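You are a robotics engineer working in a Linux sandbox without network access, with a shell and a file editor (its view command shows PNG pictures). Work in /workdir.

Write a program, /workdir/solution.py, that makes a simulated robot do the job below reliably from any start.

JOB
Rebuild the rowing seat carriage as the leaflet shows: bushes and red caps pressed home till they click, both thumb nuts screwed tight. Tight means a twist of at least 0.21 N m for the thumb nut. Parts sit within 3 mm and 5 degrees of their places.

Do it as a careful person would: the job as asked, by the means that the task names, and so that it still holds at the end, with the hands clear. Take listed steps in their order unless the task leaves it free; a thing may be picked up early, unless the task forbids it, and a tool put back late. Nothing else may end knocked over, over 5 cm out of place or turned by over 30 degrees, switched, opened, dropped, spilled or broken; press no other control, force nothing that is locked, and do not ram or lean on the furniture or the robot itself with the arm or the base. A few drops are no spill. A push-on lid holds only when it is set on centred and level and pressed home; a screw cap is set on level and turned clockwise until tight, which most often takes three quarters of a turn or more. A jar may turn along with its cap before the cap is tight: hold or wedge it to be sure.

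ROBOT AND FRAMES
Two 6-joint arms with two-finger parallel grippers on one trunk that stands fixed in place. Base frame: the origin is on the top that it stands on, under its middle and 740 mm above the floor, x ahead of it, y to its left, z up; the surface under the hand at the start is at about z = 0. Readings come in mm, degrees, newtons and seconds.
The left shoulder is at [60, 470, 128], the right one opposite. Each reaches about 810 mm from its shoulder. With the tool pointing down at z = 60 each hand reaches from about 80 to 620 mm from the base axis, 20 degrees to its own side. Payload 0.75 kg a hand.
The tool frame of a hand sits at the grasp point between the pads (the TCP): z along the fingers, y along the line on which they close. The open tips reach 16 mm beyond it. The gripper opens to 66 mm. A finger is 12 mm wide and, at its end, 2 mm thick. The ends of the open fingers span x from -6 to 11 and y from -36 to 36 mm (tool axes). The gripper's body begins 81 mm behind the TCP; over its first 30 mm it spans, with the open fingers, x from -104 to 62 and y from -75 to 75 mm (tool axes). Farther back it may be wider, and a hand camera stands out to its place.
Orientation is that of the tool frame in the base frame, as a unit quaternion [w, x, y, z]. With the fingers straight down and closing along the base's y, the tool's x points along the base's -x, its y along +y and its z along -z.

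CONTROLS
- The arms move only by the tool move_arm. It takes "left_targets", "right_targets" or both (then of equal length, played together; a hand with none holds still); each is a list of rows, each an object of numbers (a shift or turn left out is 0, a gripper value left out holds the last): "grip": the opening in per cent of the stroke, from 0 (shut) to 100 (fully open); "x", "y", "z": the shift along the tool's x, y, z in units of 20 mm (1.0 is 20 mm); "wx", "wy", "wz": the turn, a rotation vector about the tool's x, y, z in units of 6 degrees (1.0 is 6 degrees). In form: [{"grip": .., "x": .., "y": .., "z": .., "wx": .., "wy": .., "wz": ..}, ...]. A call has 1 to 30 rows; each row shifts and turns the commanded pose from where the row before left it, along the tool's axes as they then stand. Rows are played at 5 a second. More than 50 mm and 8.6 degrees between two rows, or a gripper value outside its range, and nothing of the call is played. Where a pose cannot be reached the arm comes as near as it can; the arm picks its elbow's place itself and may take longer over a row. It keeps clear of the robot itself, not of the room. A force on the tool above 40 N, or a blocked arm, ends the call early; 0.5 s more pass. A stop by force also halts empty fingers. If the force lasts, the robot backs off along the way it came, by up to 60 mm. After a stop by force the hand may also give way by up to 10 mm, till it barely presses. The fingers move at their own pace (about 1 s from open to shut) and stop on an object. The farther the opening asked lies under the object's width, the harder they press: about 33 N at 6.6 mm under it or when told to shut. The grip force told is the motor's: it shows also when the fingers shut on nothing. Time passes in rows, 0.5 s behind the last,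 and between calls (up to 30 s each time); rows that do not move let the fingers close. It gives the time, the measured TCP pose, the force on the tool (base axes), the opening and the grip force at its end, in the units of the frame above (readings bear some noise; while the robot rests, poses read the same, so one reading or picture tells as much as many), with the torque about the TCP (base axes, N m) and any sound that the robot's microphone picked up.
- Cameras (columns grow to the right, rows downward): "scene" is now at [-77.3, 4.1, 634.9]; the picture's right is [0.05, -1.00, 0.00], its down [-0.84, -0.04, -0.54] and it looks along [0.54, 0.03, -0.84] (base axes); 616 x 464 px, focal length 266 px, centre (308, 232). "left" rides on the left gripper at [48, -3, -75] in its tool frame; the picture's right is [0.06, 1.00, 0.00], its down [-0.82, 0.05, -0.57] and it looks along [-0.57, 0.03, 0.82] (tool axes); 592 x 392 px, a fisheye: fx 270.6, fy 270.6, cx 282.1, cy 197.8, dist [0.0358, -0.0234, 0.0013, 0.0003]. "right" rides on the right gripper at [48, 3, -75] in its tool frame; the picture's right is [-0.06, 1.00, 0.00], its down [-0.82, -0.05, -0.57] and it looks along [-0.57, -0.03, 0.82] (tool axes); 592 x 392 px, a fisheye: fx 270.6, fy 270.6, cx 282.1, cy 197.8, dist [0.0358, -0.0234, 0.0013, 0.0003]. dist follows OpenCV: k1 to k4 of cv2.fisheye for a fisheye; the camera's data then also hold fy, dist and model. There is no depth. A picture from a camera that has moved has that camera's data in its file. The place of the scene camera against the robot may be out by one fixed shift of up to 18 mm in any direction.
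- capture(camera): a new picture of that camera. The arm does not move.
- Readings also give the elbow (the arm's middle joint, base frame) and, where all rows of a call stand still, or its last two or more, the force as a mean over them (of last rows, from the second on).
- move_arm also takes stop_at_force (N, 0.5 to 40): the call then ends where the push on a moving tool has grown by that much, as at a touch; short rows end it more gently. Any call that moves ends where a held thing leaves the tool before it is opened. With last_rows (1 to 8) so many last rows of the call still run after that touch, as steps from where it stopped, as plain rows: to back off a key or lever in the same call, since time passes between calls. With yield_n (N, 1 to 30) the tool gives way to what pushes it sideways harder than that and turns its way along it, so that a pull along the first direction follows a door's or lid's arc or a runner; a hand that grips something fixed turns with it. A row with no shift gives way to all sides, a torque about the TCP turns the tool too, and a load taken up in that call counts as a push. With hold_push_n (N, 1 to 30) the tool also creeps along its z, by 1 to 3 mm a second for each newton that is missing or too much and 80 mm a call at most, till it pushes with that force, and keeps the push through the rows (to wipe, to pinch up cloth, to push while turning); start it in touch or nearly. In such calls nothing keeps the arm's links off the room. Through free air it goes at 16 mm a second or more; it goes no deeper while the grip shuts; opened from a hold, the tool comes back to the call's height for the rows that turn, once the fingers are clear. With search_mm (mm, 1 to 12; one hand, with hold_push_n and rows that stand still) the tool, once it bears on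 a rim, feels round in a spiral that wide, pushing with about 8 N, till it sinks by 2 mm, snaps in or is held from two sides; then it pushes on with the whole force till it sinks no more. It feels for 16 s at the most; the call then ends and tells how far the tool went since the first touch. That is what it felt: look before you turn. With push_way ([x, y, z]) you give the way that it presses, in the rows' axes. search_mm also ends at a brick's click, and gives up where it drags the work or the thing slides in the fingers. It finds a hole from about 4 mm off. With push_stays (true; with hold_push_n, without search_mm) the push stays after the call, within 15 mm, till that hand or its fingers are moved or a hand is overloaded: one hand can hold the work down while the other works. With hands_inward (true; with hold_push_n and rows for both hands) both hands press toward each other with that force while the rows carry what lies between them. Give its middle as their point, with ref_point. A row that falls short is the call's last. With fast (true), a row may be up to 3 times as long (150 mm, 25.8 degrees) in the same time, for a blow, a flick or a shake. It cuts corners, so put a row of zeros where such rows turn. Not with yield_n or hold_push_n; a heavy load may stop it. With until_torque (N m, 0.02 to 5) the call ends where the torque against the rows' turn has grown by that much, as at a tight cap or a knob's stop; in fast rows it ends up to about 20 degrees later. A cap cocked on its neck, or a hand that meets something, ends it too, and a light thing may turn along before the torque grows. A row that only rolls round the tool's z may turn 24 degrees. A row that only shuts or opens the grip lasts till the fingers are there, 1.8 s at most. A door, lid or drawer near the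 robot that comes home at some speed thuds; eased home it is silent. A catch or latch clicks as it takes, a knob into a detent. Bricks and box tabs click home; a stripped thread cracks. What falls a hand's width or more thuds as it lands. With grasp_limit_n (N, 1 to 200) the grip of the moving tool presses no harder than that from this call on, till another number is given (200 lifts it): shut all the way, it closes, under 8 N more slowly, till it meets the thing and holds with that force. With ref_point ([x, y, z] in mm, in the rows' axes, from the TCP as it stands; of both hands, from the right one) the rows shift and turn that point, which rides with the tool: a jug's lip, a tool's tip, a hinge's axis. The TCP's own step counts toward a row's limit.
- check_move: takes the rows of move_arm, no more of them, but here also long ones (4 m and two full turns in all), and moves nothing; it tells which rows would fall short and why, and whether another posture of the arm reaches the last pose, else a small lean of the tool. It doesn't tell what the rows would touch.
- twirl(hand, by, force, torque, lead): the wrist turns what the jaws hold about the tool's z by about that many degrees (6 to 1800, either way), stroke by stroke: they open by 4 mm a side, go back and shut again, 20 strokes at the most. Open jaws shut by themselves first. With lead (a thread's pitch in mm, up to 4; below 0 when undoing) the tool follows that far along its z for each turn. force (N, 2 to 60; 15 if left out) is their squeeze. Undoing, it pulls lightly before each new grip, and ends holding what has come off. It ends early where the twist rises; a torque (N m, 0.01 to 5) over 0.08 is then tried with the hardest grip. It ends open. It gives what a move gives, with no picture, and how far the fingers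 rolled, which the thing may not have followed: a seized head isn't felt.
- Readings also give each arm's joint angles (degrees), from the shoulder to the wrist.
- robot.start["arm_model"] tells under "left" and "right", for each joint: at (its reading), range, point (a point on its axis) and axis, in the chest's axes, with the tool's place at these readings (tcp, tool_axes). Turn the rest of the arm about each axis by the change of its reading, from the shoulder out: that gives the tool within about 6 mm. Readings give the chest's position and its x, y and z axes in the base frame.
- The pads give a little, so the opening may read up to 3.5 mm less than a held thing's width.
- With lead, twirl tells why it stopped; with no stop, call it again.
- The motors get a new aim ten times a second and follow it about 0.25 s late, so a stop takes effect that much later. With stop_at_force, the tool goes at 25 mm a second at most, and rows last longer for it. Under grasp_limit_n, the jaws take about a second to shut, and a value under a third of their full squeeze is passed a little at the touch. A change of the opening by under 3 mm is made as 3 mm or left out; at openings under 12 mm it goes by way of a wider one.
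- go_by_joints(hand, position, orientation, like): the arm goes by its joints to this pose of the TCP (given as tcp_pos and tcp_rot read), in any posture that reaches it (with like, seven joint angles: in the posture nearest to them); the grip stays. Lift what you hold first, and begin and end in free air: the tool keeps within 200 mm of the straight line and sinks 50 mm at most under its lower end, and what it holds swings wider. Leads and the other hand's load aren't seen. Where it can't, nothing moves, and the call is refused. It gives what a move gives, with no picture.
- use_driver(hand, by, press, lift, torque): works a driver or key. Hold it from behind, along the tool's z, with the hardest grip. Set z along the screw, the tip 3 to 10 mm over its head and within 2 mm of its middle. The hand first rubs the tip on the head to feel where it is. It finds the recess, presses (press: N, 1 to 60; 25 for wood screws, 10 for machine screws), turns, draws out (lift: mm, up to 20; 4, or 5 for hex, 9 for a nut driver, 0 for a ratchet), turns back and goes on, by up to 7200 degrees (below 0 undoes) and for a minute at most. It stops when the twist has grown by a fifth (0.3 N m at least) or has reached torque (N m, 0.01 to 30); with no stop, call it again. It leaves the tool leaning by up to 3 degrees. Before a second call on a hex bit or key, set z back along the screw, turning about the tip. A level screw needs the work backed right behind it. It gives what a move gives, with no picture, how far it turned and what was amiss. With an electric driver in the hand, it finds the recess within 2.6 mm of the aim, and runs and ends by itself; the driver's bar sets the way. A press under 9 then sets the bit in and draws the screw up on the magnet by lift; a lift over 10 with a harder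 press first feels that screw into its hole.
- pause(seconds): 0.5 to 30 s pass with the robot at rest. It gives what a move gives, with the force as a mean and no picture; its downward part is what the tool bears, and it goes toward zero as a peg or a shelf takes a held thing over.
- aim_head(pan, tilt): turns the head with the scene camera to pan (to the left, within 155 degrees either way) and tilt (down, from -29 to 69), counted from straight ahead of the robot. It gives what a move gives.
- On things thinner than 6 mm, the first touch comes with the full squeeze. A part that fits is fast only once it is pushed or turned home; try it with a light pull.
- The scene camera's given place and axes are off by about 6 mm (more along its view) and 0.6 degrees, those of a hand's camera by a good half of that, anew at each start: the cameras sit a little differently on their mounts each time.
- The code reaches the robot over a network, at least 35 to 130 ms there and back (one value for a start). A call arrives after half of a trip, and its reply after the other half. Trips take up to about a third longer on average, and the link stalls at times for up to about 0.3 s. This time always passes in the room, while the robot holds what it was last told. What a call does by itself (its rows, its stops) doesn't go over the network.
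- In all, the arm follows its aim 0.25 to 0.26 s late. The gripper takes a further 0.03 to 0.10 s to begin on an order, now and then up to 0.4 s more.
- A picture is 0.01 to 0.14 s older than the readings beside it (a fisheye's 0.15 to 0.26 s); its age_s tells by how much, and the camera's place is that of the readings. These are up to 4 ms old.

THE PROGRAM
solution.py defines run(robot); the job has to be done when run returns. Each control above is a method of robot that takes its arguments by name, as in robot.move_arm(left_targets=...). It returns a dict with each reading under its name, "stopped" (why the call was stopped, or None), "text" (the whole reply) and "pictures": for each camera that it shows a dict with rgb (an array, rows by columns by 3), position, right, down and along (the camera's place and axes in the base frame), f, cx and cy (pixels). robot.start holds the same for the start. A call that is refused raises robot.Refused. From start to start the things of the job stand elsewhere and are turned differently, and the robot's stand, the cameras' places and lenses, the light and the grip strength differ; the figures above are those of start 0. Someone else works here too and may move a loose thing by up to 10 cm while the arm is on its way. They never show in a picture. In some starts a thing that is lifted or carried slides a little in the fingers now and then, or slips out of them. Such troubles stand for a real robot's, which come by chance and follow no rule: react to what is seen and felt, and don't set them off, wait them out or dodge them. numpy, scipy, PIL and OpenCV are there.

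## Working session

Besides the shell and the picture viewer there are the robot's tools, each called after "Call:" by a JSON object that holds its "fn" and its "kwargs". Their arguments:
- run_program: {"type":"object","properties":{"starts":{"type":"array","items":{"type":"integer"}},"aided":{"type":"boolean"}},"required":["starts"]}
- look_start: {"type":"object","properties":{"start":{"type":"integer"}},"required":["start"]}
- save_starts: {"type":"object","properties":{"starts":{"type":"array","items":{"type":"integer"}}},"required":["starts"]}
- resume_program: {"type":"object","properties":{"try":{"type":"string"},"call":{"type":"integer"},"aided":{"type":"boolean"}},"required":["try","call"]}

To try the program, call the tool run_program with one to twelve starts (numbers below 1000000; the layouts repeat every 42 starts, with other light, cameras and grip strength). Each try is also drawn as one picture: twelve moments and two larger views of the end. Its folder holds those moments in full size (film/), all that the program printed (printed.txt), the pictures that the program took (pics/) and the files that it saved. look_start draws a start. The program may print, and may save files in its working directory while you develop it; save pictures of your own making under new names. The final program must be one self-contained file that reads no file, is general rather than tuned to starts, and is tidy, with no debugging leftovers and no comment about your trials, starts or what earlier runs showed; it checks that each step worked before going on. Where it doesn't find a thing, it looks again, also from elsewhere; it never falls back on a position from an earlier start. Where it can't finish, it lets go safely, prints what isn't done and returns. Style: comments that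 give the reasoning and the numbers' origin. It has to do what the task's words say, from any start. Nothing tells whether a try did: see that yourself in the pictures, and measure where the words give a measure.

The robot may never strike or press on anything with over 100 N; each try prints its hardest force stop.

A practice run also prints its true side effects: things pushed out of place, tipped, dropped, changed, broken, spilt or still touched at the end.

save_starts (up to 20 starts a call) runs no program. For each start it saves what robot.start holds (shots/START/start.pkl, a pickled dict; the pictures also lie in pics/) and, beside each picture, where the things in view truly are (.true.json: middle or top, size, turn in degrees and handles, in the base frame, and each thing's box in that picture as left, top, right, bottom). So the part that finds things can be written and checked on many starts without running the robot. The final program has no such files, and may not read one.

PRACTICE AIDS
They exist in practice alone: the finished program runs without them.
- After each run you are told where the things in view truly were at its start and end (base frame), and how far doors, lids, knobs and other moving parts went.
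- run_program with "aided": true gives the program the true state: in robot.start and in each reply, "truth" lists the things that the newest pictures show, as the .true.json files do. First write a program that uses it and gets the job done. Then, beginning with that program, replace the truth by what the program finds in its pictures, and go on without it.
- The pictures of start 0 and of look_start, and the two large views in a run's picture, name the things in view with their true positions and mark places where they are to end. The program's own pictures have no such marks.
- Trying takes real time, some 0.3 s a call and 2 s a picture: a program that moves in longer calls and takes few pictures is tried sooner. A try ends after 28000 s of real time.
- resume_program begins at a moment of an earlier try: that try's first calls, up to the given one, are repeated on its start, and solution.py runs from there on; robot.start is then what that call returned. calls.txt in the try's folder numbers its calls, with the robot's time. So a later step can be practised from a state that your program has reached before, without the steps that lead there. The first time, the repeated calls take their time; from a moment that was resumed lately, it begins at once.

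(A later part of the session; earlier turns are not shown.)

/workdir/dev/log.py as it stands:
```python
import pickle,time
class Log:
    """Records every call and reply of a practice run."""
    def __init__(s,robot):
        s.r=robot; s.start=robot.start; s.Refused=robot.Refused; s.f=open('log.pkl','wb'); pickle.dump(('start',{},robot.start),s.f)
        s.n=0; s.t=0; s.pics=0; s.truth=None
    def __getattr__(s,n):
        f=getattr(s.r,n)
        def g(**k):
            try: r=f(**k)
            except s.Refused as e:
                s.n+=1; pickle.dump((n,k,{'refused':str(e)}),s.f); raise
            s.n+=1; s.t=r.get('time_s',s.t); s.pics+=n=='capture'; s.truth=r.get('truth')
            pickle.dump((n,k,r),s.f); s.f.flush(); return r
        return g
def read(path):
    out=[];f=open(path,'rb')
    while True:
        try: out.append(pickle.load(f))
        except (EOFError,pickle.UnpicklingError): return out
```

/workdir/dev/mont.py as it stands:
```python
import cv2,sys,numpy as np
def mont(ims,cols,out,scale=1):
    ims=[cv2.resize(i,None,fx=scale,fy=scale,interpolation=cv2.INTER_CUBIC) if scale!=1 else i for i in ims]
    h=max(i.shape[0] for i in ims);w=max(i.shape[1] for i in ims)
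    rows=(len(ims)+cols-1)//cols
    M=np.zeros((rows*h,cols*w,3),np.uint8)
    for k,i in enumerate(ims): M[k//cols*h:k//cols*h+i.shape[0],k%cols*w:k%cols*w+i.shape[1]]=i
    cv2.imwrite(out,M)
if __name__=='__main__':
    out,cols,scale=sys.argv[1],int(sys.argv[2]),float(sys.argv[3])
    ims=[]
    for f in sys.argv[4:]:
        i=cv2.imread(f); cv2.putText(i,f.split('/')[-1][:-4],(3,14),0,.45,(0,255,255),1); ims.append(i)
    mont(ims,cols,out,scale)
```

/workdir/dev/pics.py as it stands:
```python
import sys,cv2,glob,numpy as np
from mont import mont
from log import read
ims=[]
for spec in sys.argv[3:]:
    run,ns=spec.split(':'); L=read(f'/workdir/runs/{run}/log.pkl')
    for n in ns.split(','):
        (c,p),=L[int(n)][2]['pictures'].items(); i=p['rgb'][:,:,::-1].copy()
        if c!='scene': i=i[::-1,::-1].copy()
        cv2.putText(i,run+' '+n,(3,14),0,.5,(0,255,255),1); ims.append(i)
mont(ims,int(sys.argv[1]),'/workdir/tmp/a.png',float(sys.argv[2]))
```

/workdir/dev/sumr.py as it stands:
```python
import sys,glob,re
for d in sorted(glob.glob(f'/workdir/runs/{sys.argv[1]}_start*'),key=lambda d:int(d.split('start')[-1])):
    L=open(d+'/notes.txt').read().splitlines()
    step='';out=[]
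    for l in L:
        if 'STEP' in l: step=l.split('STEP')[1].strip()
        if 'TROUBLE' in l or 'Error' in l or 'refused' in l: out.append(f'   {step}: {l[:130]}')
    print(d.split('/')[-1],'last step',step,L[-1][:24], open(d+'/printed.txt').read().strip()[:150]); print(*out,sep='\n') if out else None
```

Call:
{"fn": "run_program", "kwargs": {"starts": [32,33,34,35,36,37,38,39,40,41,25,27], "aided": true}}

```text
start 32: the program ran to its end; ended at 1096 s after 667 calls; force stops 1, the hardest at 43 N; side effects: none; picture: runs/024_start32/film.png
truly, at the start (base frame, mm): side plate middle [426.0, -319.0, 25.0], turned 85.0 degrees; spacer ring middle [361.0, 213.0, 4.0], turned -101.0 degrees; seat roller middle [115.0, 332.0, 25.0], turned -156.0 degrees; guide roller middle [480.0, 280.0, 11.0], turned 96.0 degrees; spacer sleeve middle [399.0, 106.0, 20.0], turned 108.0 degrees; spacer ring middle [406.0, 292.0, 4.0], turned -19.0 degrees; seat roller middle [131.0, 141.0, 25.0], turned 1.0 degrees; guide roller middle [203.0, -96.0, 11.0], turned 77.0 degrees; spacer sleeve middle [456.0, -82.0, 20.0], turned -105.0 degrees; bronze bush middle [297.0, 78.0, 8.0], turned -98.0 degrees; thumb nut middle [236.0, -240.0, 13.0], turned 71.0 degrees; push cap middle [289.0, -237.0, 8.0], turned -23.0 degrees; bronze bush middle [446.0, 95.0, 8.0], turned 67.0 degrees; thumb nut middle [471.0, -6.0, 13.0], turned -176.0 degrees; push cap middle [211.0, -433.0, 8.0], turned 72.0 degrees; carriage frame middle [317.0, -80.0, 55.0], turned -90.0 degrees
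truly, at the end (base frame, mm): side plate middle [317.0, -79.0, 102.0], turned -91.0 degrees; seat roller middle [330.0, -150.0, 61.0], turned -135.0 degrees; guide roller middle [280.0, -115.0, 39.0], turned -31.0 degrees; seat roller middle [330.0, -10.0, 61.0], turned -72.0 degrees; guide roller middle [280.0, -43.0, 39.0], turned 76.0 degrees; thumb nut middle [330.0, -10.0, 107.0], turned -118.0 degrees; push cap middle [280.0, -44.0, 103.0], turned -111.0 degrees; thumb nut middle [330.0, -150.0, 107.0], turned -31.0 degrees; push cap middle [280.0, -116.0, 103.0], turned -120.0 degrees; yellow plate middle [405.0, 472.0, 59.0], turned 93.0 degrees; green plate middle [405.0, 564.0, 65.0], turned -98.0 degrees; blue plate middle [405.0, 380.0, 53.0], turned 90.0 degrees; star nut middle [405.0, 426.0, 38.0], turned 0.0 degrees; rubber washer middle [405.0, 518.0, 36.0], turned 90.0 degrees; dumbbell bar middle [255.0, 730.0, 92.0], turned -90.0 degrees; white plate middle [405.0, 610.0, 48.0], turned -90.0 degrees

start 33: the program ran to its end; ended at 2592 s after 1387 calls; force stops 1, the hardest at 47 N; side effects: rw cap0 on the floor; picture: runs/024_start33/film.png
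truly, at the start (base frame, mm): side plate middle [382.0, -403.0, 23.0], turned 25.0 degrees; spacer ring middle [312.0, 62.0, 4.0], turned 31.0 degrees; seat roller middle [376.0, 51.0, 25.0], turned 162.0 degrees; guide roller middle [20.0, 209.0, 11.0], turned -148.0 degrees; spacer sleeve middle [114.0, -184.0, 20.0], turned -153.0 degrees; spacer ring middle [166.0, 213.0, 4.0], turned -63.0 degrees; seat roller middle [317.0, 272.0, 25.0], turned 5.0 degrees; guide roller middle [235.0, 214.0, 11.0], turned -51.0 degrees; spacer sleeve middle [384.0, -94.0, 20.0], turned 59.0 degrees; bronze bush middle [361.0, -24.0, 8.0], turned 39.0 degrees; thumb nut middle [166.0, -276.0, 13.0], turned -42.0 degrees; push cap middle [28.0, -181.0, 8.0], turned 13.0 degrees; bronze bush middle [341.0, 208.0, 8.0], turned -33.0 degrees; thumb nut middle [368.0, -139.0, 13.0], turned 170.0 degrees; push cap middle [315.0, -232.0, 8.0], turned 134.0 degrees; carriage frame middle [217.0, -80.0, 55.0], turned -90.0 degrees
truly, at the end (base frame, mm): side plate middle [217.0, -79.0, 102.0], turned -90.0 degrees; guide roller middle [180.0, -44.0, 39.0], turned 147.0 degrees; seat roller middle [230.0, -150.0, 61.0], turned -32.0 degrees; guide roller middle [180.0, -116.0, 39.0], turned -56.0 degrees; thumb nut middle [230.0, -150.0, 107.0], turned 73.0 degrees; thumb nut middle [230.0, -10.0, 107.0], turned 0.0 degrees; push cap middle [180.0, -44.0, 103.0], turned 18.0 degrees; yellow plate middle [305.0, 472.0, 59.0], turned 93.0 degrees; green plate middle [305.0, 564.0, 65.0], turned -98.0 degrees; blue plate middle [305.0, 380.0, 53.0], turned 90.0 degrees; star nut middle [305.0, 426.0, 38.0], turned 0.0 degrees; rubber washer middle [305.0, 518.0, 36.0], turned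 90.0 degrees; white plate middle [305.0, 610.0, 48.0], turned -90.0 degrees; dumbbell bar middle [155.0, 730.0, 92.0], turned -90.0 degrees; dumbbell leaflet middle [509.0, 730.0, 133.0], turned -90.0 degrees
Stopped: no push cap is found within reach. Not done: push cap.

start 34: the program ran to its end; ended at 1000 s after 586 calls; force stops 1, the hardest at 47 N; side effects: none; picture: runs/024_start34/film.png
truly, at the start (base frame, mm): side plate middle [300.0, -429.0, 21.0], turned 72.0 degrees; spacer ring middle [270.0, 252.0, 4.0], turned -99.0 degrees; seat roller middle [416.0, 236.0, 25.0], turned 106.0 degrees; guide roller middle [146.0, 235.0, 11.0], turned 30.0 degrees; spacer sleeve middle [243.0, 324.0, 20.0], turned 26.0 degrees; spacer ring middle [349.0, 4.0, 4.0], turned 86.0 degrees; seat roller middle [173.0, 157.0, 25.0], turned -172.0 degrees; guide roller middle [297.0, 153.0, 11.0], turned -156.0 degrees; spacer sleeve middle [12.0, 259.0, 20.0], turned 176.0 degrees; bronze bush middle [317.0, 207.0, 8.0], turned 175.0 degrees; thumb nut middle [356.0, -47.0, 13.0], turned -37.0 degrees; push cap middle [340.0, -142.0, 8.0], turned -97.0 degrees; bronze bush middle [360.0, -222.0, 8.0], turned -174.0 degrees; thumb nut middle [105.0, -37.0, 13.0], turned 9.0 degrees; push cap middle [100.0, -202.0, 8.0], turned 54.0 degrees; carriage frame middle [217.0, -80.0, 55.0], turned -90.0 degrees
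truly, at the end (base frame, mm): side plate middle [217.0, -79.0, 102.0], turned -90.0 degrees; seat roller middle [230.0, -150.0, 61.0], turned 63.0 degrees; guide roller middle [180.0, -116.0, 39.0], turned 26.0 degrees; spacer sleeve middle [180.0, -116.0, 70.0], turned 105.0 degrees; guide roller middle [181.0, -44.0, 39.0], turned 92.0 degrees; thumb nut middle [230.0, -150.0, 107.0], turned 92.0 degrees; push cap middle [180.0, -44.0, 103.0], turned -99.0 degrees; thumb nut middle [230.0, -10.0, 107.0], turned -90.0 degrees; push cap middle [180.0, -116.0, 103.0], turned 22.0 degrees; yellow plate middle [305.0, 472.0, 59.0], turned 93.0 degrees; green plate middle [305.0, 564.0, 65.0], turned -98.0 degrees; blue plate middle [305.0, 380.0, 53.0], turned 90.0 degrees; star nut middle [305.0, 426.0, 38.0], turned 0.0 degrees; rubber washer middle [305.0, 518.0, 36.0], turned 90.0 degrees; white plate middle [305.0, 610.0, 48.0], turned -90.0 degrees; dumbbell bar middle [155.0, 730.0, 92.0], turned -90.0 degrees

start 35: the program ran to its end; ended at 1005 s after 601 calls; force stops 2, the hardest at 42 N; side effects: none; picture: runs/024_start35/film.png
truly, at the start (base frame, mm): side plate middle [382.0, -288.0, 25.0], turned -17.0 degrees; spacer ring middle [402.0, 192.0, 4.0], turned 114.0 degrees; seat roller middle [149.0, 329.0, 25.0], turned 31.0 degrees; guide roller middle [200.0, 22.0, 11.0], turned -160.0 degrees; spacer sleeve middle [528.0, 201.0, 20.0], turned -9.0 degrees; spacer ring middle [304.0, 170.0, 4.0], turned 79.0 degrees; seat roller middle [465.0, -51.0, 25.0], turned -140.0 degrees; guide roller middle [437.0, -165.0, 11.0], turned 42.0 degrees; spacer sleeve middle [365.0, 68.0, 20.0], turned -6.0 degrees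; bronze bush middle [481.0, 22.0, 8.0], turned -176.0 degrees; thumb nut middle [225.0, -326.0, 13.0], turned -13.0 degrees; push cap middle [175.0, -188.0, 8.0], turned 56.0 degrees; bronze bush middle [291.0, 79.0, 8.0], turned 124.0 degrees; thumb nut middle [174.0, -66.0, 13.0], turned 9.0 degrees; push cap middle [218.0, -416.0, 8.0], turned -152.0 degrees; carriage frame middle [317.0, -80.0, 55.0], turned -90.0 degrees
truly, at the end (base frame, mm): side plate middle [316.0, -81.0, 102.0], turned -90.0 degrees; seat roller middle [330.0, -10.0, 61.0], turned 176.0 degrees; guide roller middle [279.0, -116.0, 39.0], turned 159.0 degrees; spacer sleeve middle [280.0, -116.0, 70.0], turned -98.0 degrees; spacer ring middle [330.0, -150.0, 32.0], turned 57.0 degrees; seat roller middle [330.0, -150.0, 61.0], turned -95.0 degrees; guide roller middle [280.0, -44.0, 39.0], turned 12.0 degrees; spacer sleeve middle [280.0, -44.0, 70.0], turned -124.0 degrees; bronze bush middle [330.0, -150.0, 82.0], turned -141.0 degrees; thumb nut middle [330.0, -10.0, 107.0], turned 24.0 degrees; push cap middle [280.0, -44.0, 103.0], turned -47.0 degrees; thumb nut middle [330.0, -150.0, 107.0], turned 105.0 degrees; push cap middle [280.0, -116.0, 103.0], turned -73.0 degrees; yellow plate middle [405.0, 472.0, 59.0], turned 93.0 degrees; green plate middle [405.0, 564.0, 65.0], turned -98.0 degrees; blue plate middle [405.0, 380.0, 53.0], turned 90.0 degrees

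start 36: the program ran to its end; ended at 1637 s after 873 calls; force stops 2, the hardest at 48 N; side effects: none; picture: runs/024_start36/film.png
truly, at the start (base frame, mm): side plate middle [333.0, -406.0, 25.0], turned -114.0 degrees; spacer ring middle [38.0, 136.0, 4.0], turned 115.0 degrees; seat roller middle [177.0, 74.0, 25.0], turned 80.0 degrees; guide roller middle [413.0, 214.0, 11.0], turned -14.0 degrees; spacer sleeve middle [431.0, -135.0, 20.0], turned -161.0 degrees; spacer ring middle [291.0, 183.0, 4.0], turned 151.0 degrees; seat roller middle [389.0, -74.0, 25.0], turned -44.0 degrees; guide roller middle [310.0, 94.0, 11.0], turned -161.0 degrees; spacer sleeve middle [316.0, 25.0, 20.0], turned 67.0 degrees; bronze bush middle [296.0, 244.0, 8.0], turned -141.0 degrees; thumb nut middle [64.0, -79.0, 13.0], turned -155.0 degrees; push cap middle [393.0, -194.0, 8.0], turned -25.0 degrees; bronze bush middle [138.0, -93.0, 8.0], turned -32.0 degrees; thumb nut middle [128.0, -205.0, 13.0], turned 106.0 degrees; push cap middle [173.0, -390.0, 8.0], turned 55.0 degrees; carriage frame middle [267.0, -130.0, 55.0], turned -90.0 degrees
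truly, at the end (base frame, mm): side plate middle [266.0, -131.0, 102.0], turned -90.0 degrees; seat roller middle [279.0, -61.0, 61.0], turned -9.0 degrees; guide roller middle [230.0, -166.0, 39.0], turned 9.0 degrees; seat roller middle [280.0, -200.0, 61.0], turned 6.0 degrees; guide roller middle [229.0, -94.0, 39.0], turned 134.0 degrees; thumb nut middle [280.0, -60.0, 107.0], turned 31.0 degrees; push cap middle [230.0, -94.0, 103.0], turned -33.0 degrees; thumb nut middle [280.0, -200.0, 107.0], turned -120.0 degrees; push cap middle [230.0, -166.0, 103.0], turned 94.0 degrees; green plate middle [355.0, 514.0, 65.0], turned -97.0 degrees; yellow plate middle [355.0, 422.0, 59.0], turned 93.0 degrees; dumbbell bar middle [205.0, 680.0, 92.0], turned -90.0 degrees; rubber washer middle [355.0, 468.0, 36.0], turned 90.0 degrees; white plate middle [355.0, 560.0, 48.0], turned -90.0 degrees; star nut middle [355.0, 376.0, 38.0], turned 0.0 degrees; blue plate middle [355.0, 330.0, 53.0], turned 91.0 degrees

start 37: the program ran to its end; ended at 1005 s after 615 calls; force stops 0; side effects: none; picture: runs/024_start37/film.png
truly, at the start (base frame, mm): side plate middle [393.0, -396.0, 24.0], turned -157.0 degrees; spacer ring middle [494.0, 265.0, 4.0], turned -142.0 degrees; seat roller middle [101.0, 107.0, 25.0], turned 172.0 degrees; guide roller middle [354.0, 143.0, 11.0], turned 137.0 degrees; spacer sleeve middle [414.0, 223.0, 20.0], turned -22.0 degrees; spacer ring middle [266.0, 349.0, 4.0], turned 7.0 degrees; seat roller middle [427.0, -69.0, 25.0], turned -111.0 degrees; guide roller middle [359.0, 206.0, 11.0], turned -153.0 degrees; spacer sleeve middle [349.0, 258.0, 20.0], turned 59.0 degrees; bronze bush middle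 [343.0, 51.0, 8.0], turned 12.0 degrees; thumb nut middle [326.0, -254.0, 13.0], turned 84.0 degrees; push cap middle [223.0, -119.0, 8.0], turned -119.0 degrees; bronze bush middle [459.0, 103.0, 8.0], turned 128.0 degrees; thumb nut middle [160.0, -363.0, 13.0], turned -66.0 degrees; push cap middle [458.0, -195.0, 8.0], turned 22.0 degrees; carriage frame middle [317.0, -80.0, 55.0], turned -90.0 degrees
truly, at the end (base frame, mm): side plate middle [316.0, -80.0, 102.0], turned -90.0 degrees; seat roller middle [330.0, -10.0, 61.0], turned 157.0 degrees; guide roller middle [280.0, -116.0, 39.0], turned 29.0 degrees; spacer sleeve middle [280.0, -44.0, 70.0], turned 165.0 degrees; seat roller middle [330.0, -150.0, 61.0], turned -36.0 degrees; guide roller middle [280.0, -44.0, 39.0], turned 113.0 degrees; spacer sleeve middle [280.0, -116.0, 70.0], turned 3.0 degrees; thumb nut middle [330.0, -10.0, 107.0], turned 3.0 degrees; push cap middle [280.0, -116.0, 103.0], turned -127.0 degrees; bronze bush middle [330.0, -10.0, 82.0], turned -85.0 degrees; thumb nut middle [330.0, -150.0, 107.0], turned 104.0 degrees; push cap middle [280.0, -44.0, 103.0], turned -53.0 degrees; yellow plate middle [405.0, 472.0, 59.0], turned 93.0 degrees; green plate middle [405.0, 564.0, 65.0], turned -98.0 degrees; blue plate middle [405.0, 380.0, 53.0], turned 90.0 degrees; star nut middle [405.0, 426.0, 38.0], turned 0.0 degrees

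start 38: the program ran to its end; ended at 2163 s after 1072 calls; force stops 0; side effects: none; picture: runs/024_start38/film.png
truly, at the start (base frame, mm): side plate middle [430.0, -411.0, 22.0], turned -93.0 degrees; spacer ring middle [158.0, 138.0, 4.0], turned 79.0 degrees; seat roller middle [-8.0, 211.0, 25.0], turned 85.0 degrees; guide roller middle [365.0, 168.0, 11.0], turned -52.0 degrees; spacer sleeve middle [170.0, 180.0, 20.0], turned -109.0 degrees; spacer ring middle [443.0, 207.0, 4.0], turned -15.0 degrees; seat roller middle [239.0, 162.0, 25.0], turned -134.0 degrees; guide roller middle [314.0, 296.0, 11.0], turned 65.0 degrees; spacer sleeve middle [415.0, -230.0, 20.0], turned 23.0 degrees; bronze bush middle [586.0, 173.0, 8.0], turned 47.0 degrees; thumb nut middle [205.0, -265.0, 13.0], turned -59.0 degrees; push cap middle [134.0, -173.0, 8.0], turned -27.0 degrees; bronze bush middle [433.0, -48.0, 8.0], turned -140.0 degrees; thumb nut middle [211.0, -422.0, 13.0], turned -175.0 degrees; push cap middle [66.0, -214.0, 8.0], turned 83.0 degrees; carriage frame middle [267.0, -80.0, 55.0], turned -90.0 degrees
truly, at the end (base frame, mm): side plate middle [430.0, -411.0, 22.0], turned -93.0 degrees; seat roller middle [281.0, -10.0, 61.0], turned 20.0 degrees; guide roller middle [365.0, 168.0, 11.0], turned -52.0 degrees; spacer sleeve middle [170.0, 180.0, 20.0], turned -109.0 degrees; seat roller middle [280.0, -150.0, 61.0], turned -149.0 degrees; guide roller middle [314.0, 296.0, 11.0], turned 65.0 degrees; spacer sleeve middle [415.0, -230.0, 20.0], turned 23.0 degrees; bronze bush middle [586.0, 173.0, 8.0], turned 47.0 degrees; thumb nut middle [205.0, -265.0, 13.0], turned -59.0 degrees; push cap middle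 [134.0, -173.0, 8.0], turned -27.0 degrees; bronze bush middle [281.0, -10.0, 82.0], turned 65.0 degrees; thumb nut middle [211.0, -422.0, 13.0], turned -175.0 degrees; push cap middle [66.0, -214.0, 8.0], turned 83.0 degrees; yellow plate middle [355.0, 472.0, 59.0], turned 93.0 degrees; green plate middle [355.0, 564.0, 65.0], turned -97.0 degrees; blue plate middle [355.0, 380.0, 53.0], turned 91.0 degrees
Stopped: no bronze bush is found within reach. Not done: bronze bush, guide roller, guide roller, spacer sleeve, spacer sleeve, side plate, thumb nut, thumb nut, push cap, push cap.

start 39: the program ran to its end; ended at 1107 s after 653 calls; force stops 0; side effects: none; picture: runs/024_start39/film.png
truly, at the start (base frame, mm): side plate middle [415.0, -446.0, 19.0], turned -12.0 degrees; spacer ring middle [424.0, 303.0, 4.0], turned 99.0 degrees; seat roller middle [252.0, 130.0, 25.0], turned 16.0 degrees; guide roller middle [326.0, 95.0, 11.0], turned -10.0 degrees; spacer sleeve middle [446.0, -119.0, 20.0], turned -41.0 degrees; seat roller middle [147.0, -36.0, 25.0], turned -61.0 degrees; guide roller middle [353.0, 250.0, 11.0], turned -170.0 degrees; spacer sleeve middle [378.0, 64.0, 20.0], turned -56.0 degrees; bronze bush middle [172.0, 285.0, 8.0], turned 70.0 degrees; thumb nut middle [268.0, -284.0, 13.0], turned 35.0 degrees; push cap middle [188.0, -122.0, 8.0], turned 123.0 degrees; bronze bush middle [390.0, 165.0, 8.0], turned 83.0 degrees; thumb nut middle [144.0, -246.0, 13.0], turned -132.0 degrees; push cap middle [335.0, -263.0, 8.0], turned -162.0 degrees; carriage frame middle [317.0, -80.0, 55.0], turned -90.0 degrees; blue plate middle [405.0, 380.0, 53.0], turned 90.0 degrees
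truly, at the end (base frame, mm): side plate middle [317.0, -79.0, 102.0], turned -90.0 degrees; spacer ring middle [330.0, -150.0, 32.0], turned 60.0 degrees; guide roller middle [280.0, -115.0, 39.0], turned -106.0 degrees; spacer sleeve middle [280.0, -43.0, 70.0], turned -132.0 degrees; seat roller middle [330.0, -149.0, 61.0], turned -35.0 degrees; guide roller middle [280.0, -44.0, 39.0], turned 106.0 degrees; spacer sleeve middle [280.0, -115.0, 70.0], turned -96.0 degrees; bronze bush middle [330.0, -149.0, 82.0], turned 86.0 degrees; thumb nut middle [330.0, -10.0, 107.0], turned -87.0 degrees; push cap middle [280.0, -44.0, 103.0], turned 25.0 degrees; thumb nut middle [330.0, -150.0, 107.0], turned -78.0 degrees; push cap middle [280.0, -116.0, 103.0], turned 110.0 degrees; yellow plate middle [405.0, 472.0, 59.0], turned 93.0 degrees; green plate middle [405.0, 564.0, 65.0], turned -98.0 degrees; blue plate middle [405.0, 380.0, 53.0], turned 90.0 degrees; star nut middle [405.0, 426.0, 38.0], turned 0.0 degrees

start 40: the program ran to its end; ended at 1000 s after 616 calls; force stops 0; side effects: none; picture: runs/024_start40/film.png
truly, at the start (base frame, mm): side plate middle [359.0, -426.0, 20.0], turned 178.0 degrees; spacer ring middle [359.0, 207.0, 4.0], turned -88.0 degrees; seat roller middle [177.0, 162.0, 25.0], turned -134.0 degrees; guide roller middle [148.0, -60.0, 11.0], turned 61.0 degrees; spacer sleeve middle [172.0, 311.0, 20.0], turned -173.0 degrees; spacer ring middle [309.0, 191.0, 4.0], turned 144.0 degrees; seat roller middle [360.0, 88.0, 25.0], turned -146.0 degrees; guide roller middle [140.0, 7.0, 11.0], turned -135.0 degrees; spacer sleeve middle [379.0, 171.0, 20.0], turned 88.0 degrees; bronze bush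 middle [486.0, 15.0, 8.0], turned 177.0 degrees; thumb nut middle [311.0, -250.0, 13.0], turned 168.0 degrees; push cap middle [117.0, -315.0, 8.0], turned -112.0 degrees; bronze bush middle [517.0, 198.0, 8.0], turned -105.0 degrees; thumb nut middle [464.0, -36.0, 13.0], turned -35.0 degrees; push cap middle [495.0, -176.0, 8.0], turned -1.0 degrees; carriage frame middle [317.0, -80.0, 55.0], turned -90.0 degrees
truly, at the end (base frame, mm): side plate middle [317.0, -79.0, 102.0], turned -90.0 degrees; seat roller middle [330.0, -10.0, 61.0], turned 135.0 degrees; guide roller middle [280.0, -115.0, 39.0], turned -27.0 degrees; spacer sleeve middle [280.0, -115.0, 70.0], turned 158.0 degrees; spacer ring middle [330.0, -149.0, 32.0], turned 135.0 degrees; seat roller middle [330.0, -150.0, 61.0], turned -124.0 degrees; guide roller middle [280.0, -44.0, 39.0], turned 151.0 degrees; spacer sleeve middle [280.0, -44.0, 70.0], turned -47.0 degrees; bronze bush middle [330.0, -150.0, 82.0], turned 176.0 degrees; thumb nut middle [330.0, -10.0, 107.0], turned 15.0 degrees; push cap middle [280.0, -116.0, 103.0], turned -127.0 degrees; thumb nut middle [330.0, -150.0, 107.0], turned 148.0 degrees; push cap middle [280.0, -44.0, 103.0], turned 177.0 degrees; yellow plate middle [405.0, 472.0, 59.0], turned 93.0 degrees; green plate middle [405.0, 564.0, 65.0], turned -98.0 degrees; blue plate middle [405.0, 380.0, 53.0], turned 90.0 degrees

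start 41: the program ran to its end; ended at 2555 s after 1180 calls; force stops 1, the hardest at 46 N; side effects: none; picture: runs/024_start41/film.png
truly, at the start (base frame, mm): side plate middle [448.0, -446.0, 20.0], turned -47.0 degrees; spacer ring middle [150.0, 5.0, 4.0], turned -43.0 degrees; seat roller middle [178.0, -100.0, 25.0], turned -26.0 degrees; guide roller middle [270.0, 97.0, 11.0], turned 163.0 degrees; spacer sleeve middle [451.0, -73.0, 20.0], turned -3.0 degrees; spacer ring middle [404.0, 134.0, 4.0], turned 25.0 degrees; seat roller middle [112.0, 177.0, 25.0], turned 45.0 degrees; guide roller middle [174.0, 84.0, 11.0], turned -84.0 degrees; spacer sleeve middle [396.0, 190.0, 20.0], turned -104.0 degrees; bronze bush middle [222.0, 334.0, 8.0], turned 79.0 degrees; thumb nut middle [259.0, -276.0, 13.0], turned 107.0 degrees; push cap middle [74.0, -112.0, 8.0], turned 166.0 degrees; bronze bush middle [419.0, 60.0, 8.0], turned 156.0 degrees; thumb nut middle [178.0, -333.0, 13.0], turned -56.0 degrees; push cap middle [383.0, -320.0, 8.0], turned 120.0 degrees; carriage frame middle [317.0, -80.0, 55.0], turned -90.0 degrees
truly, at the end (base frame, mm): side plate middle [448.0, -446.0, 20.0], turned -47.0 degrees; spacer ring middle [330.0, -9.0, 32.0], turned 155.0 degrees; seat roller middle [198.0, -37.0, 24.0], turned 29.0 degrees; guide roller middle [270.0, 97.0, 11.0], turned 163.0 degrees; spacer sleeve middle [451.0, -73.0, 20.0], turned -3.0 degrees; seat roller middle [330.0, -149.0, 61.0], turned -99.0 degrees; guide roller middle [174.0, 84.0, 11.0], turned -84.0 degrees; spacer sleeve middle [396.0, 190.0, 20.0], turned -104.0 degrees; bronze bush middle [331.0, -10.0, 60.0], turned -90.0 degrees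; thumb nut middle [259.0, -276.0, 13.0], turned 107.0 degrees; push cap middle [74.0, -112.0, 8.0], turned 166.0 degrees; bronze bush middle [330.0, -9.0, 44.0], turned -55.0 degrees; thumb nut middle [178.0, -333.0, 13.0], turned -56.0 degrees; push cap middle [383.0, -320.0, 8.0], turned 120.0 degrees; green plate middle [405.0, 564.0, 65.0], turned -98.0 degrees; yellow plate middle [405.0, 472.0, 59.0], turned 93.0 degrees
Stopped: no free way for the arm. Not done: bronze bush, guide roller, guide roller, spacer sleeve, spacer sleeve, side plate, thumb nut, thumb nut, push cap, push cap.

start 25: the program ran to its end; ended at 958 s after 574 calls; force stops 1, the hardest at 44 N; side effects: none; picture: runs/024_start25/film.png
truly, at the start (base frame, mm): side plate middle [435.0, -380.0, 25.0], turned -170.0 degrees; spacer ring middle [357.0, 258.0, 4.0], turned -154.0 degrees; seat roller middle [422.0, -156.0, 25.0], turned 44.0 degrees; guide roller middle [342.0, 93.0, 11.0], turned 98.0 degrees; spacer sleeve middle [244.0, 220.0, 20.0], turned 24.0 degrees; spacer ring middle [365.0, -59.0, 4.0], turned -77.0 degrees; seat roller middle [282.0, 278.0, 25.0], turned 63.0 degrees; guide roller middle [210.0, 152.0, 11.0], turned 125.0 degrees; spacer sleeve middle [92.0, 131.0, 20.0], turned -65.0 degrees; bronze bush middle [406.0, 291.0, 8.0], turned 174.0 degrees; thumb nut middle [104.0, -317.0, 13.0], turned -173.0 degrees; push cap middle [140.0, -76.0, 8.0], turned -177.0 degrees; bronze bush middle [436.0, 9.0, 8.0], turned -118.0 degrees; thumb nut middle [170.0, -363.0, 13.0], turned -34.0 degrees; push cap middle [194.0, -273.0, 8.0], turned 0.0 degrees; carriage frame middle [267.0, -80.0, 55.0], turned -90.0 degrees
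truly, at the end (base frame, mm): side plate middle [267.0, -80.0, 102.0], turned -90.0 degrees; seat roller middle [280.0, -150.0, 61.0], turned -1.0 degrees; guide roller middle [230.0, -44.0, 39.0], turned -2.0 degrees; spacer sleeve middle [231.0, -116.0, 70.0], turned -43.0 degrees; seat roller middle [280.0, -9.0, 61.0], turned -79.0 degrees; guide roller middle [230.0, -116.0, 39.0], turned 8.0 degrees; thumb nut middle [280.0, -150.0, 107.0], turned -74.0 degrees; push cap middle [230.0, -116.0, 103.0], turned -102.0 degrees; bronze bush middle [280.0, -9.0, 82.0], turned 120.0 degrees; thumb nut middle [280.0, -10.0, 107.0], turned 177.0 degrees; push cap middle [230.0, -44.0, 103.0], turned -92.0 degrees; yellow plate middle [355.0, 472.0, 59.0], turned 93.0 degrees; green plate middle [355.0, 564.0, 65.0], turned -98.0 degrees; blue plate middle [355.0, 380.0, 53.0], turned 90.0 degrees; star nut middle [355.0, 426.0, 38.0], turned 0.0 degrees; rubber washer middle [355.0, 518.0, 36.0], turned 90.0 degrees

start 27: the program ran to its end; ended at 1274 s after 821 calls; force stops 0; side effects: none; picture: runs/024_start27/film.png
truly, at the start (base frame, mm): side plate middle [444.0, -386.0, 25.0], turned 97.0 degrees; spacer ring middle [485.0, 100.0, 4.0], turned -159.0 degrees; seat roller middle [107.0, 251.0, 25.0], turned -102.0 degrees; guide roller middle [232.0, 178.0, 11.0], turned -132.0 degrees; spacer sleeve middle [504.0, 247.0, 20.0], turned -129.0 degrees; spacer ring middle [429.0, 102.0, 4.0], turned -65.0 degrees; seat roller middle [334.0, 114.0, 25.0], turned 105.0 degrees; guide roller middle [275.0, 306.0, 11.0], turned 15.0 degrees; spacer sleeve middle [433.0, 37.0, 20.0], turned -19.0 degrees; bronze bush middle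 [487.0, -75.0, 8.0], turned -77.0 degrees; thumb nut middle [194.0, -363.0, 13.0], turned 37.0 degrees; push cap middle [284.0, -255.0, 8.0], turned -53.0 degrees; bronze bush middle [485.0, -164.0, 8.0], turned -133.0 degrees; thumb nut middle [202.0, -290.0, 13.0], turned 63.0 degrees; push cap middle [253.0, -342.0, 8.0], turned 83.0 degrees; carriage frame middle [317.0, -80.0, 55.0], turned -90.0 degrees
truly, at the end (base frame, mm): side plate middle [317.0, -79.0, 102.0], turned -90.0 degrees; seat roller middle [330.0, -150.0, 61.0], turned -58.0 degrees; guide roller middle [280.0, -44.0, 39.0], turned 166.0 degrees; spacer sleeve middle [280.0, -44.0, 70.0], turned 76.0 degrees; seat roller middle [330.0, -10.0, 61.0], turned -69.0 degrees; guide roller middle [280.0, -116.0, 39.0], turned -98.0 degrees; spacer sleeve middle [280.0, -116.0, 70.0], turned 10.0 degrees; thumb nut middle [330.0, -10.0, 112.0], turned 168.0 degrees; push cap middle [280.0, -115.0, 103.0], turned 41.0 degrees; thumb nut middle [330.0, -150.0, 107.0], turned -121.0 degrees; push cap middle [280.0, -43.0, 103.0], turned 8.0 degrees; yellow plate middle [405.0, 472.0, 59.0], turned 93.0 degrees; green plate middle [405.0, 564.0, 65.0], turned -97.0 degrees; blue plate middle [405.0, 380.0, 53.0], turned 91.0 degrees; star nut middle [405.0, 426.0, 38.0], turned 0.0 degrees; rubber washer middle [405.0, 518.0, 36.0], turned 90.0 degrees
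```

```bash
cd /workdir; python3 dev/sumr.py 024 2>&1 | cut -c1-260 | head -90
```

```text
024_start25 last step 14 push cap [573 p124 t955]    check 
   4 bronze bush: [152 p41 t286] TROUBLE stopped in row 4 (left hand): the held thing left the tool; the commanded pose is now the measured one
024_start27 last step 14 push cap [820 p142 t1270]    chec 
   11 thumb nut: [438 p105 t768] TROUBLE the thumb nut is not on its pin
   11 thumb nut: [706 p119 t1056] TROUBLE the thumb nut does not go home
024_start32 last step 14 push cap [666 p144 t1092]    chec 
   13 push cap: [572 p119 t930] TROUBLE the push cap is not on its pin
024_start33 last step 14 push cap [1386 p482 t2588] TROUBL Stopped: no push cap is found within reach. Not done: push cap.
   13 push cap: [504 p112 t849] TROUBLE the push cap is not on its pin
   13 push cap: [530 p121 t897] TROUBLE the push cap is not on its pin
   13 push cap: [543 p125 t933] TROUBLE the fingers missed the push cap
   13 push cap: [608 p143 t1053] TROUBLE the push cap is not on its pin
   14 push cap: [741 p194 t1308] TROUBLE no push cap is found within reach
   14 push cap: [812 p226 t1449] TROUBLE no push cap is found within reach
   14 push cap: [883 p258 t1590] TROUBLE no push cap is found within reach
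   14 push cap: [954 p290 t1730] TROUBLE no push cap is found within reach
   14 push cap: [1025 p322 t1872] TROUBLE no push cap is found within reach
   14 push cap: [1096 p354 t2013] TROUBLE no push cap is found within reach
   14 push cap: [1167 p386 t2154] TROUBLE no push cap is found within reach
   14 push cap: [1239 p418 t2297] TROUBLE no push cap is found within reach
   14 push cap: [1313 p450 t2443] TROUBLE no push cap is found within reach
   14 push cap: [1386 p482 t2588] TROUBLE no push cap is found within reach
024_start34 last step 14 push cap [585 p124 t996]    check 
   7 guide roller: [274 p66 t476] TROUBLE stopped in row 4 (left hand): the held thing left the tool; the commanded pose is now the measured one
024_start35 last step 14 push cap [600 p124 t1001]    chec 
024_start36 last step 14 push cap [871 p252 t1632]    chec 
   12 thumb nut: [433 p94 t711] TROUBLE stopped in row 5 (right hand): the held thing left the tool; the commanded pose is now the measured one
   12 thumb nut: [547 p146 t967] TROUBLE no thumb nut is found within reach
   12 thumb nut: [716 p215 t1366] TROUBLE no thumb nut is found within reach
   13 push cap: [814 p236 t1555] TROUBLE the arm is in its own way
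024_start37 last step 14 push cap [614 p136 t1001]    chec 
   0 spacer ring: [34 p13 t74] TROUBLE stopped in row 15 (left hand): the held thing left the tool; the commanded pose is now the measured one
   0 spacer ring: [69 p22 t127] TROUBLE stopped in row 7 (right hand): the held thing left the tool; the commanded pose is now the measured one
   1 spacer ring: [97 p30 t186] TROUBLE the arm is in its own way
024_start38 last step 5 bronze bush [1071 p435 t2160] TROUBL Stopped: no bronze bush is found within reach. Not done: bronze bush, guide roller, guide roller, spacer sleeve, spacer sleeve, side plate, thumb nut,
   5 bronze bush: [304 p91 t553] TROUBLE no bronze bush is found within reach
   5 bronze bush: [416 p138 t806] TROUBLE no bronze bush is found within reach
   5 bronze bush: [518 p185 t1016] TROUBLE no bronze bush is found within reach
   5 bronze bush: [616 p230 t1219] TROUBLE no bronze bush is found within reach
   5 bronze bush: [721 p278 t1437] TROUBLE no bronze bush is found within reach
   5 bronze bush: [733 p285 t1460] TROUBLE the arm is in its own way
   5 bronze bush: [777 p305 t1547] TROUBLE the arm is in its own way
   5 bronze bush: [865 p343 t1728] TROUBLE no bronze bush is found within reach
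   5 bronze bush: [968 p390 t1934] TROUBLE no bronze bush is found within reach
   5 bronze bush: [1071 p435 t2160] TROUBLE no bronze bush is found within reach
024_start39 last step 14 push cap [652 p137 t1103]    chec 
   13 push cap: [573 p114 t978] TROUBLE the push cap is not on its pin
   13 push cap: [601 p122 t1028] TROUBLE the frame is not seen where it was
024_start40 last step 14 push cap [615 p128 t996]    check 
   12 thumb nut: [506 p112 t829] TROUBLE the thumb nut has not taken its thread
024_start41 last step 5 bronze bush [1180 p424 t2554] TROUBL Stopped: no free way for the arm. Not done: bronze bush, guide roller, guide roller, spacer sleeve, spacer sleeve, side plate, thumb nut, thumb nut, p
   2 seat roller: [88 p25 t170] TROUBLE stopped in row 10 (right hand): the held thing left the tool; the commanded pose is now the measured one
   4 bronze bush: [276 p79 t608] TROUBLE the bronze bush is not on its pin
   4 bronze bush: [297 p88 t665] TROUBLE no free way for the arm
   5 bronze bush: [577 p188 t1246] TROUBLE no bronze bush is found within reach
   5 bronze bush: [715 p240 t1543] TROUBLE no bronze bush is found within reach
   5 bronze bush: [852 p292 t1842] TROUBLE no bronze bush is found within reach
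   5 bronze bush: [919 p319 t1978] TROUBLE stopped in row 9 (right hand): the force on the tool passed its limit at 46 N (the readings are from afte
   5 bronze bush: [1034 p362 t2229] TROUBLE no bronze bush is found within reach
   5 bronze bush: [1163 p416 t2516] TROUBLE no bronze bush is found within reach
   5 bronze bush: [1180 p424 t2554] TROUBLE no free way for the arm
   5 bronze bush: [1180 p424 t2554] TROUBLE no free way for the arm
   5 bronze bush: [1180 p424 t2554] TROUBLE no free way for the arm
   5 bronze bush: [1180 p424 t2554] TROUBLE no free way for the arm
```

```bash
cd /workdir; for s in 32 33 39; do echo == $s; awk '/STEP 13/{f=1} f{print} /TROUBLE/{if(f) exit}' runs/024_start$s/notes.txt | cut -c1-200 | grep -v "sees\|loose"; done
```

```text
== 32
[549 p112 t896] STEP 13 push cap
[549 p112 t896] candidate push cap 0.39 right [ 204. -436.    8.] [0. 0. 1.] 1.00 13.17 0
[552 p113 t902] candidate push cap -7.89 right [ 208.8 -433.5    8. ] [0. 0. 1.] 0.99 13.68 0
[554 p114 t904]    near 1.00 [-0.2 -0.1 -1.5  0.1 -0.1  0. ]
[555 p114 t906]    settle [ 0.5  0.1 -0.1] [ 0.  -0.2 -0.3]
[556 p114 t908]    reach [ 0.3 -0.2  0.4] [ 0.3 -1.3 -0.2] [0.9, -0.6, 1.5] 
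[557 p114 t909]    grip 17.10 26.80 [0.9, 0.0, 2.7]
[559 p115 t910]    load push cap 1.00 [ 1.5 -0.1 19.6] [  1.5  -0.  -57.3] 17.10
[561 p116 t914]    load push cap 1.00 [ 1.6 -0.1 19.5] [  1.4   0.  -57.3] 17.10
[561 p116 t914]    frame right 0.80 51 [ 4.   2.3 -0.6  0.5 -0.2 -0.3]
[562 p116 t916]    settle [ 2.9  1.3 -0.2] [ 0.3 -1.  -0.2]
[563 p116 t917]    settle [-0.1  0.1  0.7] [-0.1 -0.1  0.2]
[564 p116 t920]    reach [  3.   -3.2 -23.9] [-0.9 -0.1 -0.5] [-4.6, -7.7, 21.5] 
[567 p117 t924]    check 0.28 [ -1.4   1.4 -17.5  -0.    0.    0. ]
[567 p117 t924]    check 0.00 [ 0. -0.  6.  0.  0.  0.]
[569 p118 t927]    check 0.00 [ 0. -0.  0.  0.  0.  0.]
[569 p118 t927]    check 0.00 [0. 0. 6. 0. 0. 0.]
[572 p119 t930]    check 0.00 [ 0.  0. -0.  0.  0.  0.]
[572 p119 t930]    check 0.00 [0. 0. 6. 0. 0. 0.]
[572 p119 t930]    check 0.40 [-10.2   8.7   3.3  17.1  28.8   0. ]
[572 p119 t930]    check 0.28 [ -9.1   5.    6.   -8.4 -11.   -0. ]
[572 p119 t930]    check 0.34 [-9.8 11.4  6.3  5.4 -2.1  0. ]
[572 p119 t930] TROUBLE the push cap is not on its pin
== 33
[481 p105 t814] STEP 13 push cap
[481 p105 t814] candidate push cap 0.27 right [  23.2 -184.     8. ] [0. 0. 1.] 0.87 97.32 0
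[484 p106 t820] candidate push cap -7.99 right [  24. -184.    8.] [0. 0. 1.] 0.99 97.17 0
[486 p107 t822]    near 0.97 [-0.2  0.1 -1.3  0.1 -0.1 -0. ]
[487 p107 t824]    settle [-2.3  0.3  0.7] [-0.1  0.2  0.7]
[488 p107 t825]    settle [-0.2  1.   1.8] [-0.  -0.6 -0.3]
[489 p107 t827]    reach [-0.3  0.5 -0.7] [ 1.3 -0.4 -0.1] [-1.2, -0.1, 1.4] 
[490 p107 t828]    grip 17.00 32.70 [0.3, -1.3, 3.6]
[492 p108 t830]    load push cap 1.00 [ 1.  -0.2 20.8] [  1.3   0.2 -57.3] 17.00
[494 p109 t835]    load push cap 0.96 [ 1.2 -0.2 20.7] [  1.2   0.3 -57.3] 17.00
[494 p109 t835]    frame right 0.96 49 [ 1.2  0.7 -0.3  0.1  0.  -0.1]
[495 p109 t837]    settle [-1.3  0.3 -0.7] [-0.3 -0.8 -0.3]
[496 p109 t838]    settle [ 0.7  0.  -0.8] [-0.5 -1.1  0.2]
[497 p109 t841]    reach [  2.7  -4.7 -23.5] [-1.8 -0.8 -0.1] [-2.1, -5.4, 24.7] 
[500 p110 t844]    check 0.12 [ 0.6  0.1  0.8 -0.   0.   0. ]
[500 p110 t844]    check 0.07 [ 0.3  0.3  5.6 -0.  -0.   0. ]
[502 p111 t847]    check 0.00 [ 0. -0.  0.  0.  0.  0.]
[502 p111 t847]    check 0.07 [ 0.2 -0.6  4.4  0.  -0.  -0. ]
[504 p112 t849]    check 0.10 [ 0.4  0.2 -0.6 -0.  -0.  -0. ]
[504 p112 t849]    check 0.14 [-0.4 -0.1  7.9 -0.  -0.  -0. ]
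[504 p112 t849]    check 0.55 [-10.7   9.7   2.8  22.9  36.2  -0. ]
[504 p112 t849]    check 0.40 [ -8.    5.1   7.9  -7.1 -14.3   0. ]
[504 p112 t849]    check 0.14 [-0.3 -0.1  7.7 -0.3 -2.5  0. ]
[504 p112 t849] TROUBLE the push cap is not on its pin
== 39
[552 p108 t945] STEP 13 push cap
[552 p108 t945] candidate push cap -7.69 right [ 337.5 -264.     8. ] [0. 0. 1.] 0.92 6.61 0
[555 p109 t951]    near 1.00 [ 1.4 -0.9 -1.9 -0.  -0.1  0. ]
[556 p109 t953]    settle [2.1 1.7 0.1] [-0.  -0.1  0.4]
[557 p109 t954]    settle [ 0.8 -0.   1.8] [-0.6  0.2  0.3]
[558 p109 t956]    reach [-0.6  0.9 -0.5] [ 0.5 -0.3 -0.2] [-1.2, -0.8, 0.5] 
[559 p109 t957]    grip 17.20 33.00 [-1.4, -0.6, 3.4]
[561 p110 t959]    load push cap 1.00 [ 2.3 -0.1 21. ] [  0.7   0.1 -57.3] 17.20
[563 p111 t963]    load push cap 1.00 [ 2.4 -0.1 21. ] [  0.6   0.2 -57.3] 17.20
[563 p111 t963]    frame right 0.78 58 [ 3.3  2.1 -0.6  0.2  0.  -1.1]
[564 p111 t965]    settle [-0.1  1.8  0.8] [-0.3 -0.7  0.2]
[565 p111 t966]    settle [0.2 0.8 0.4] [-0.5 -0.6  0.2]
[566 p111 t969]    reach [  3.3  -5.4 -23.8] [-2.  -0.7 -0.7] [-2.3, -4.4, 23.0] 
[569 p112 t972]    check 0.03 [-0.1  0.1 -0.8  0.   0.   0. ]
[569 p112 t972]    check 0.00 [0. 0. 6. 0. 0. 0.]
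[571 p113 t975]    check 0.00 [ 0.  0. -0.  0.  0.  0.]
[571 p113 t975]    check 0.00 [0. 0. 6. 0. 0. 0.]
[573 p114 t978]    check 0.17 [ 0.2 -0.  -1.1  0.  -0.  -0. ]
[573 p114 t978]    check 0.12 [ 1.1 -0.1  5.8  0.  -0.  -0. ]
[573 p114 t978]    check 0.59 [-8.9  7.6 -6.  14.9 25.1 -0. ]
[573 p114 t978]    check 0.52 [ -9.2   4.2  11.5  -1.6 -11.5   0. ]
[573 p114 t978]    check 0.48 [-10.    8.1   4.8   9.4   3.8  -0. ]
[573 p114 t978] TROUBLE the push cap is not on its pin
```

```bash
cd /workdir/dev; cat tr.py; for s in 32 33 39; do python3 tr.py 024_start$s "push cap" $(case $s in 32) echo 558 575;; 33) echo 490 506;; 39) echo 559 575;; esac) | cut -c1-200; done; cd ..; grep -h -A12 "STEP 1[34]" runs/024_start{34,35,37,40,25}/notes.txt | grep "frame right" | cut -c1-150; for s in 34 35 37 40 25; do awk '/STEP 13/{f=1} f{print}' runs/024_start$s/notes.txt | grep "reach" | awk '{ if ($0 ~ /-2[0-9]\./) print}' | cut -c1-170; done
```

```text
import sys
from log import read
# tr.py RUN NAME: true track of the things of that name, whenever it changes
L=read(f'/workdir/runs/{sys.argv[1]}/log.pkl'); last=None; seen=set()
lo,hi=(int(a) for a in sys.argv[3:5]) if len(sys.argv)>3 else (0,1e9)
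for i,(n,k,r) in enumerate(L):
    T=r.get('truth')
    if not T or not lo<=i<=hi: continue
    T=T if isinstance(T,list) else T
    if i==0 and len(sys.argv)>5: print(T)
    def things(T):
        if isinstance(T,dict): return [t for v in T.values() for t in things(v)] if 'name' not in T else [T]
        if isinstance(T,list): return [t for v in T for t in things(v)]
        return []
    for t in things(T):
        if sys.argv[2] in t['name']:
            key=(tuple(round(c/4) for c in t['centre']),round(t['tilt']/10))
            if key not in seen: seen.add(key); print(i,n,t['name'],t['centre'],'tilt',t['tilt'],'yaw',t['yaw'],t['foot_top_z'])
558 move_arm push cap [289.0, -237.0, 8.0] tilt 0 yaw -23.0 [0.0, 16.0]
558 move_arm push cap [209.0, -432.0, 32.0] tilt 1 yaw 72.0 [24.0, 41.0]
560 move_arm push cap [277.0, -41.0, 137.0] tilt 0 yaw 26.0 [129.0, 145.0]
562 move_arm push cap [274.0, -43.0, 121.0] tilt 0 yaw 26.0 [113.0, 129.0]
563 move_arm push cap [277.0, -41.0, 120.0] tilt 1 yaw 26.0 [112.0, 129.0]
564 move_arm push cap [273.0, -38.0, 107.0] tilt 50 yaw 38.0 [92.0, 121.0]
565 move_arm push cap [268.0, -35.0, 104.0] tilt 90 yaw 58.0 [92.0, 116.0]
566 move_arm push cap [268.0, -34.0, 104.0] tilt 90 yaw 59.0 [92.0, 116.0]
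490 move_arm push cap [27.0, -181.0, 8.0] tilt 0 yaw 12.0 [0.0, 16.0]
490 move_arm push cap [315.0, -232.0, 8.0] tilt 0 yaw 134.0 [0.0, 16.0]
491 move_arm push cap [27.0, -184.0, 33.0] tilt 1 yaw 12.0 [25.0, 41.0]
493 move_arm push cap [180.0, -42.0, 139.0] tilt 0 yaw -123.0 [130.0, 147.0]
495 move_arm push cap [178.0, -43.0, 122.0] tilt 1 yaw -122.0 [113.0, 130.0]
497 move_arm push cap [174.0, -38.0, 107.0] tilt 50 yaw -128.0 [95.0, 119.0]
498 move_arm push cap [169.0, -34.0, 104.0] tilt 89 yaw -129.0 [94.0, 113.0]
559 move_arm push cap [188.0, -122.0, 8.0] tilt 0 yaw 123.0 [0.0, 16.0]
559 move_arm push cap [335.0, -264.0, 8.0] tilt 0 yaw -162.0 [0.0, 16.0]
560 move_arm push cap [332.0, -267.0, 33.0] tilt 1 yaw -162.0 [24.0, 41.0]
562 move_arm push cap [281.0, -41.0, 138.0] tilt 1 yaw 152.0 [130.0, 146.0]
564 move_arm push cap [277.0, -43.0, 121.0] tilt 1 yaw 153.0 [113.0, 130.0]
566 move_arm push cap [274.0, -37.0, 107.0] tilt 52 yaw 142.0 [95.0, 119.0]
567 move_arm push cap [269.0, -33.0, 104.0] tilt 89 yaw 138.0 [95.0, 113.0]
[564 p118 t965]    frame right 0.92 48 [-0.5  1.3  0.6  0.  -0.  -0.1]
[580 p123 t989]    frame right 0.88 48 [ 0.5 -0.1 -0.1  0.1  0.   0.3]
[575 p118 t966]    frame right 0.87 46 [-0.   0.2  1.1 -0.1 -0.2 -0. ]
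[593 p123 t991]    frame right 0.94 49 [ 0.3  0.1  0.8  0.2 -0.1  0.1]
[575 p126 t949]    frame right 0.93 43 [-0.7  2.   0.2  0.1 -0.  -0.2]
[585 p122 t956]    frame right 0.85 46 [-0.5 -0.2  0.7 -0.1 -0.1  0.3]
[605 p127 t983]    frame right 0.94 47 [-0.7 -0.6 -0.7 -0.3  0.1  0.3]
[549 p118 t923]    frame right 0.94 52 [ 2.1  0.9 -0.5  0.1  0.1 -0.1]
[567 p123 t946]    frame right 0.77 53 [ 0.2 -0.7 -0.2  0.1  0.1  0.1]
[566 p118 t970]    reach [  0.2   1.2 -23.8] [ 0.1  0.4 -0.2] [-3.1, -13.0, 32.6]  heard: snap
[582 p123 t993]    reach [ -0.6  -1.8 -21.8] [-0.7 -0.5 -0.3] [-4.3, -10.2, 37.3]  heard: snap
[578 p118 t972]    reach [  0.    0.  -24.6] [-0.4  0.1 -0.1] [-4.3, -8.3, 28.2]  heard: snap
[597 p123 t998]    reach [ -0.2  -1.8 -24.8] [-0.7  0.5  0.1] [-5.8, -8.4, 34.3]  heard: snap
[580 p126 t957]    reach [ -0.7  -0.3 -24.4] [-0.4  0.  -0. ] [-5.5, -9.4, 25.1]  heard: snap
[611 p135 t998]    reach [ -3.5  -1.1 -22.6] [-1.1 -0.6  0. ] [-4.5, -7.7, 33.2]  heard: snap
[589 p122 t963]    reach [ -1.3   1.5 -24.5] [0.1 1.  0.3] [-4.0, -10.0, 30.8]  heard: snap
[612 p127 t993]    reach [ -0.7  -0.5 -22.3] [-0.7 -0.1  0.2] [-5.5, -8.7, 32.7]  heard: snap
[552 p118 t929]    reach [ -2.   -0.1 -22.9] [-1.  -0.8  0.1] [-1.6, -8.1, 28.3]  heard: snap
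[570 p123 t952]    reach [ -3.3  -1.2 -22.1] [-0.9 -0.1  0.1] [-4.0, -8.0, 30.3]  heard: snap
```

```bash
cd /workdir/dev; python3 pics.py 3 0.9 024_start32:561,567,569 024_start33:494,500,502 024_start39:563,569,571 2>&1 | tail -3
```

```text
(no output)
```

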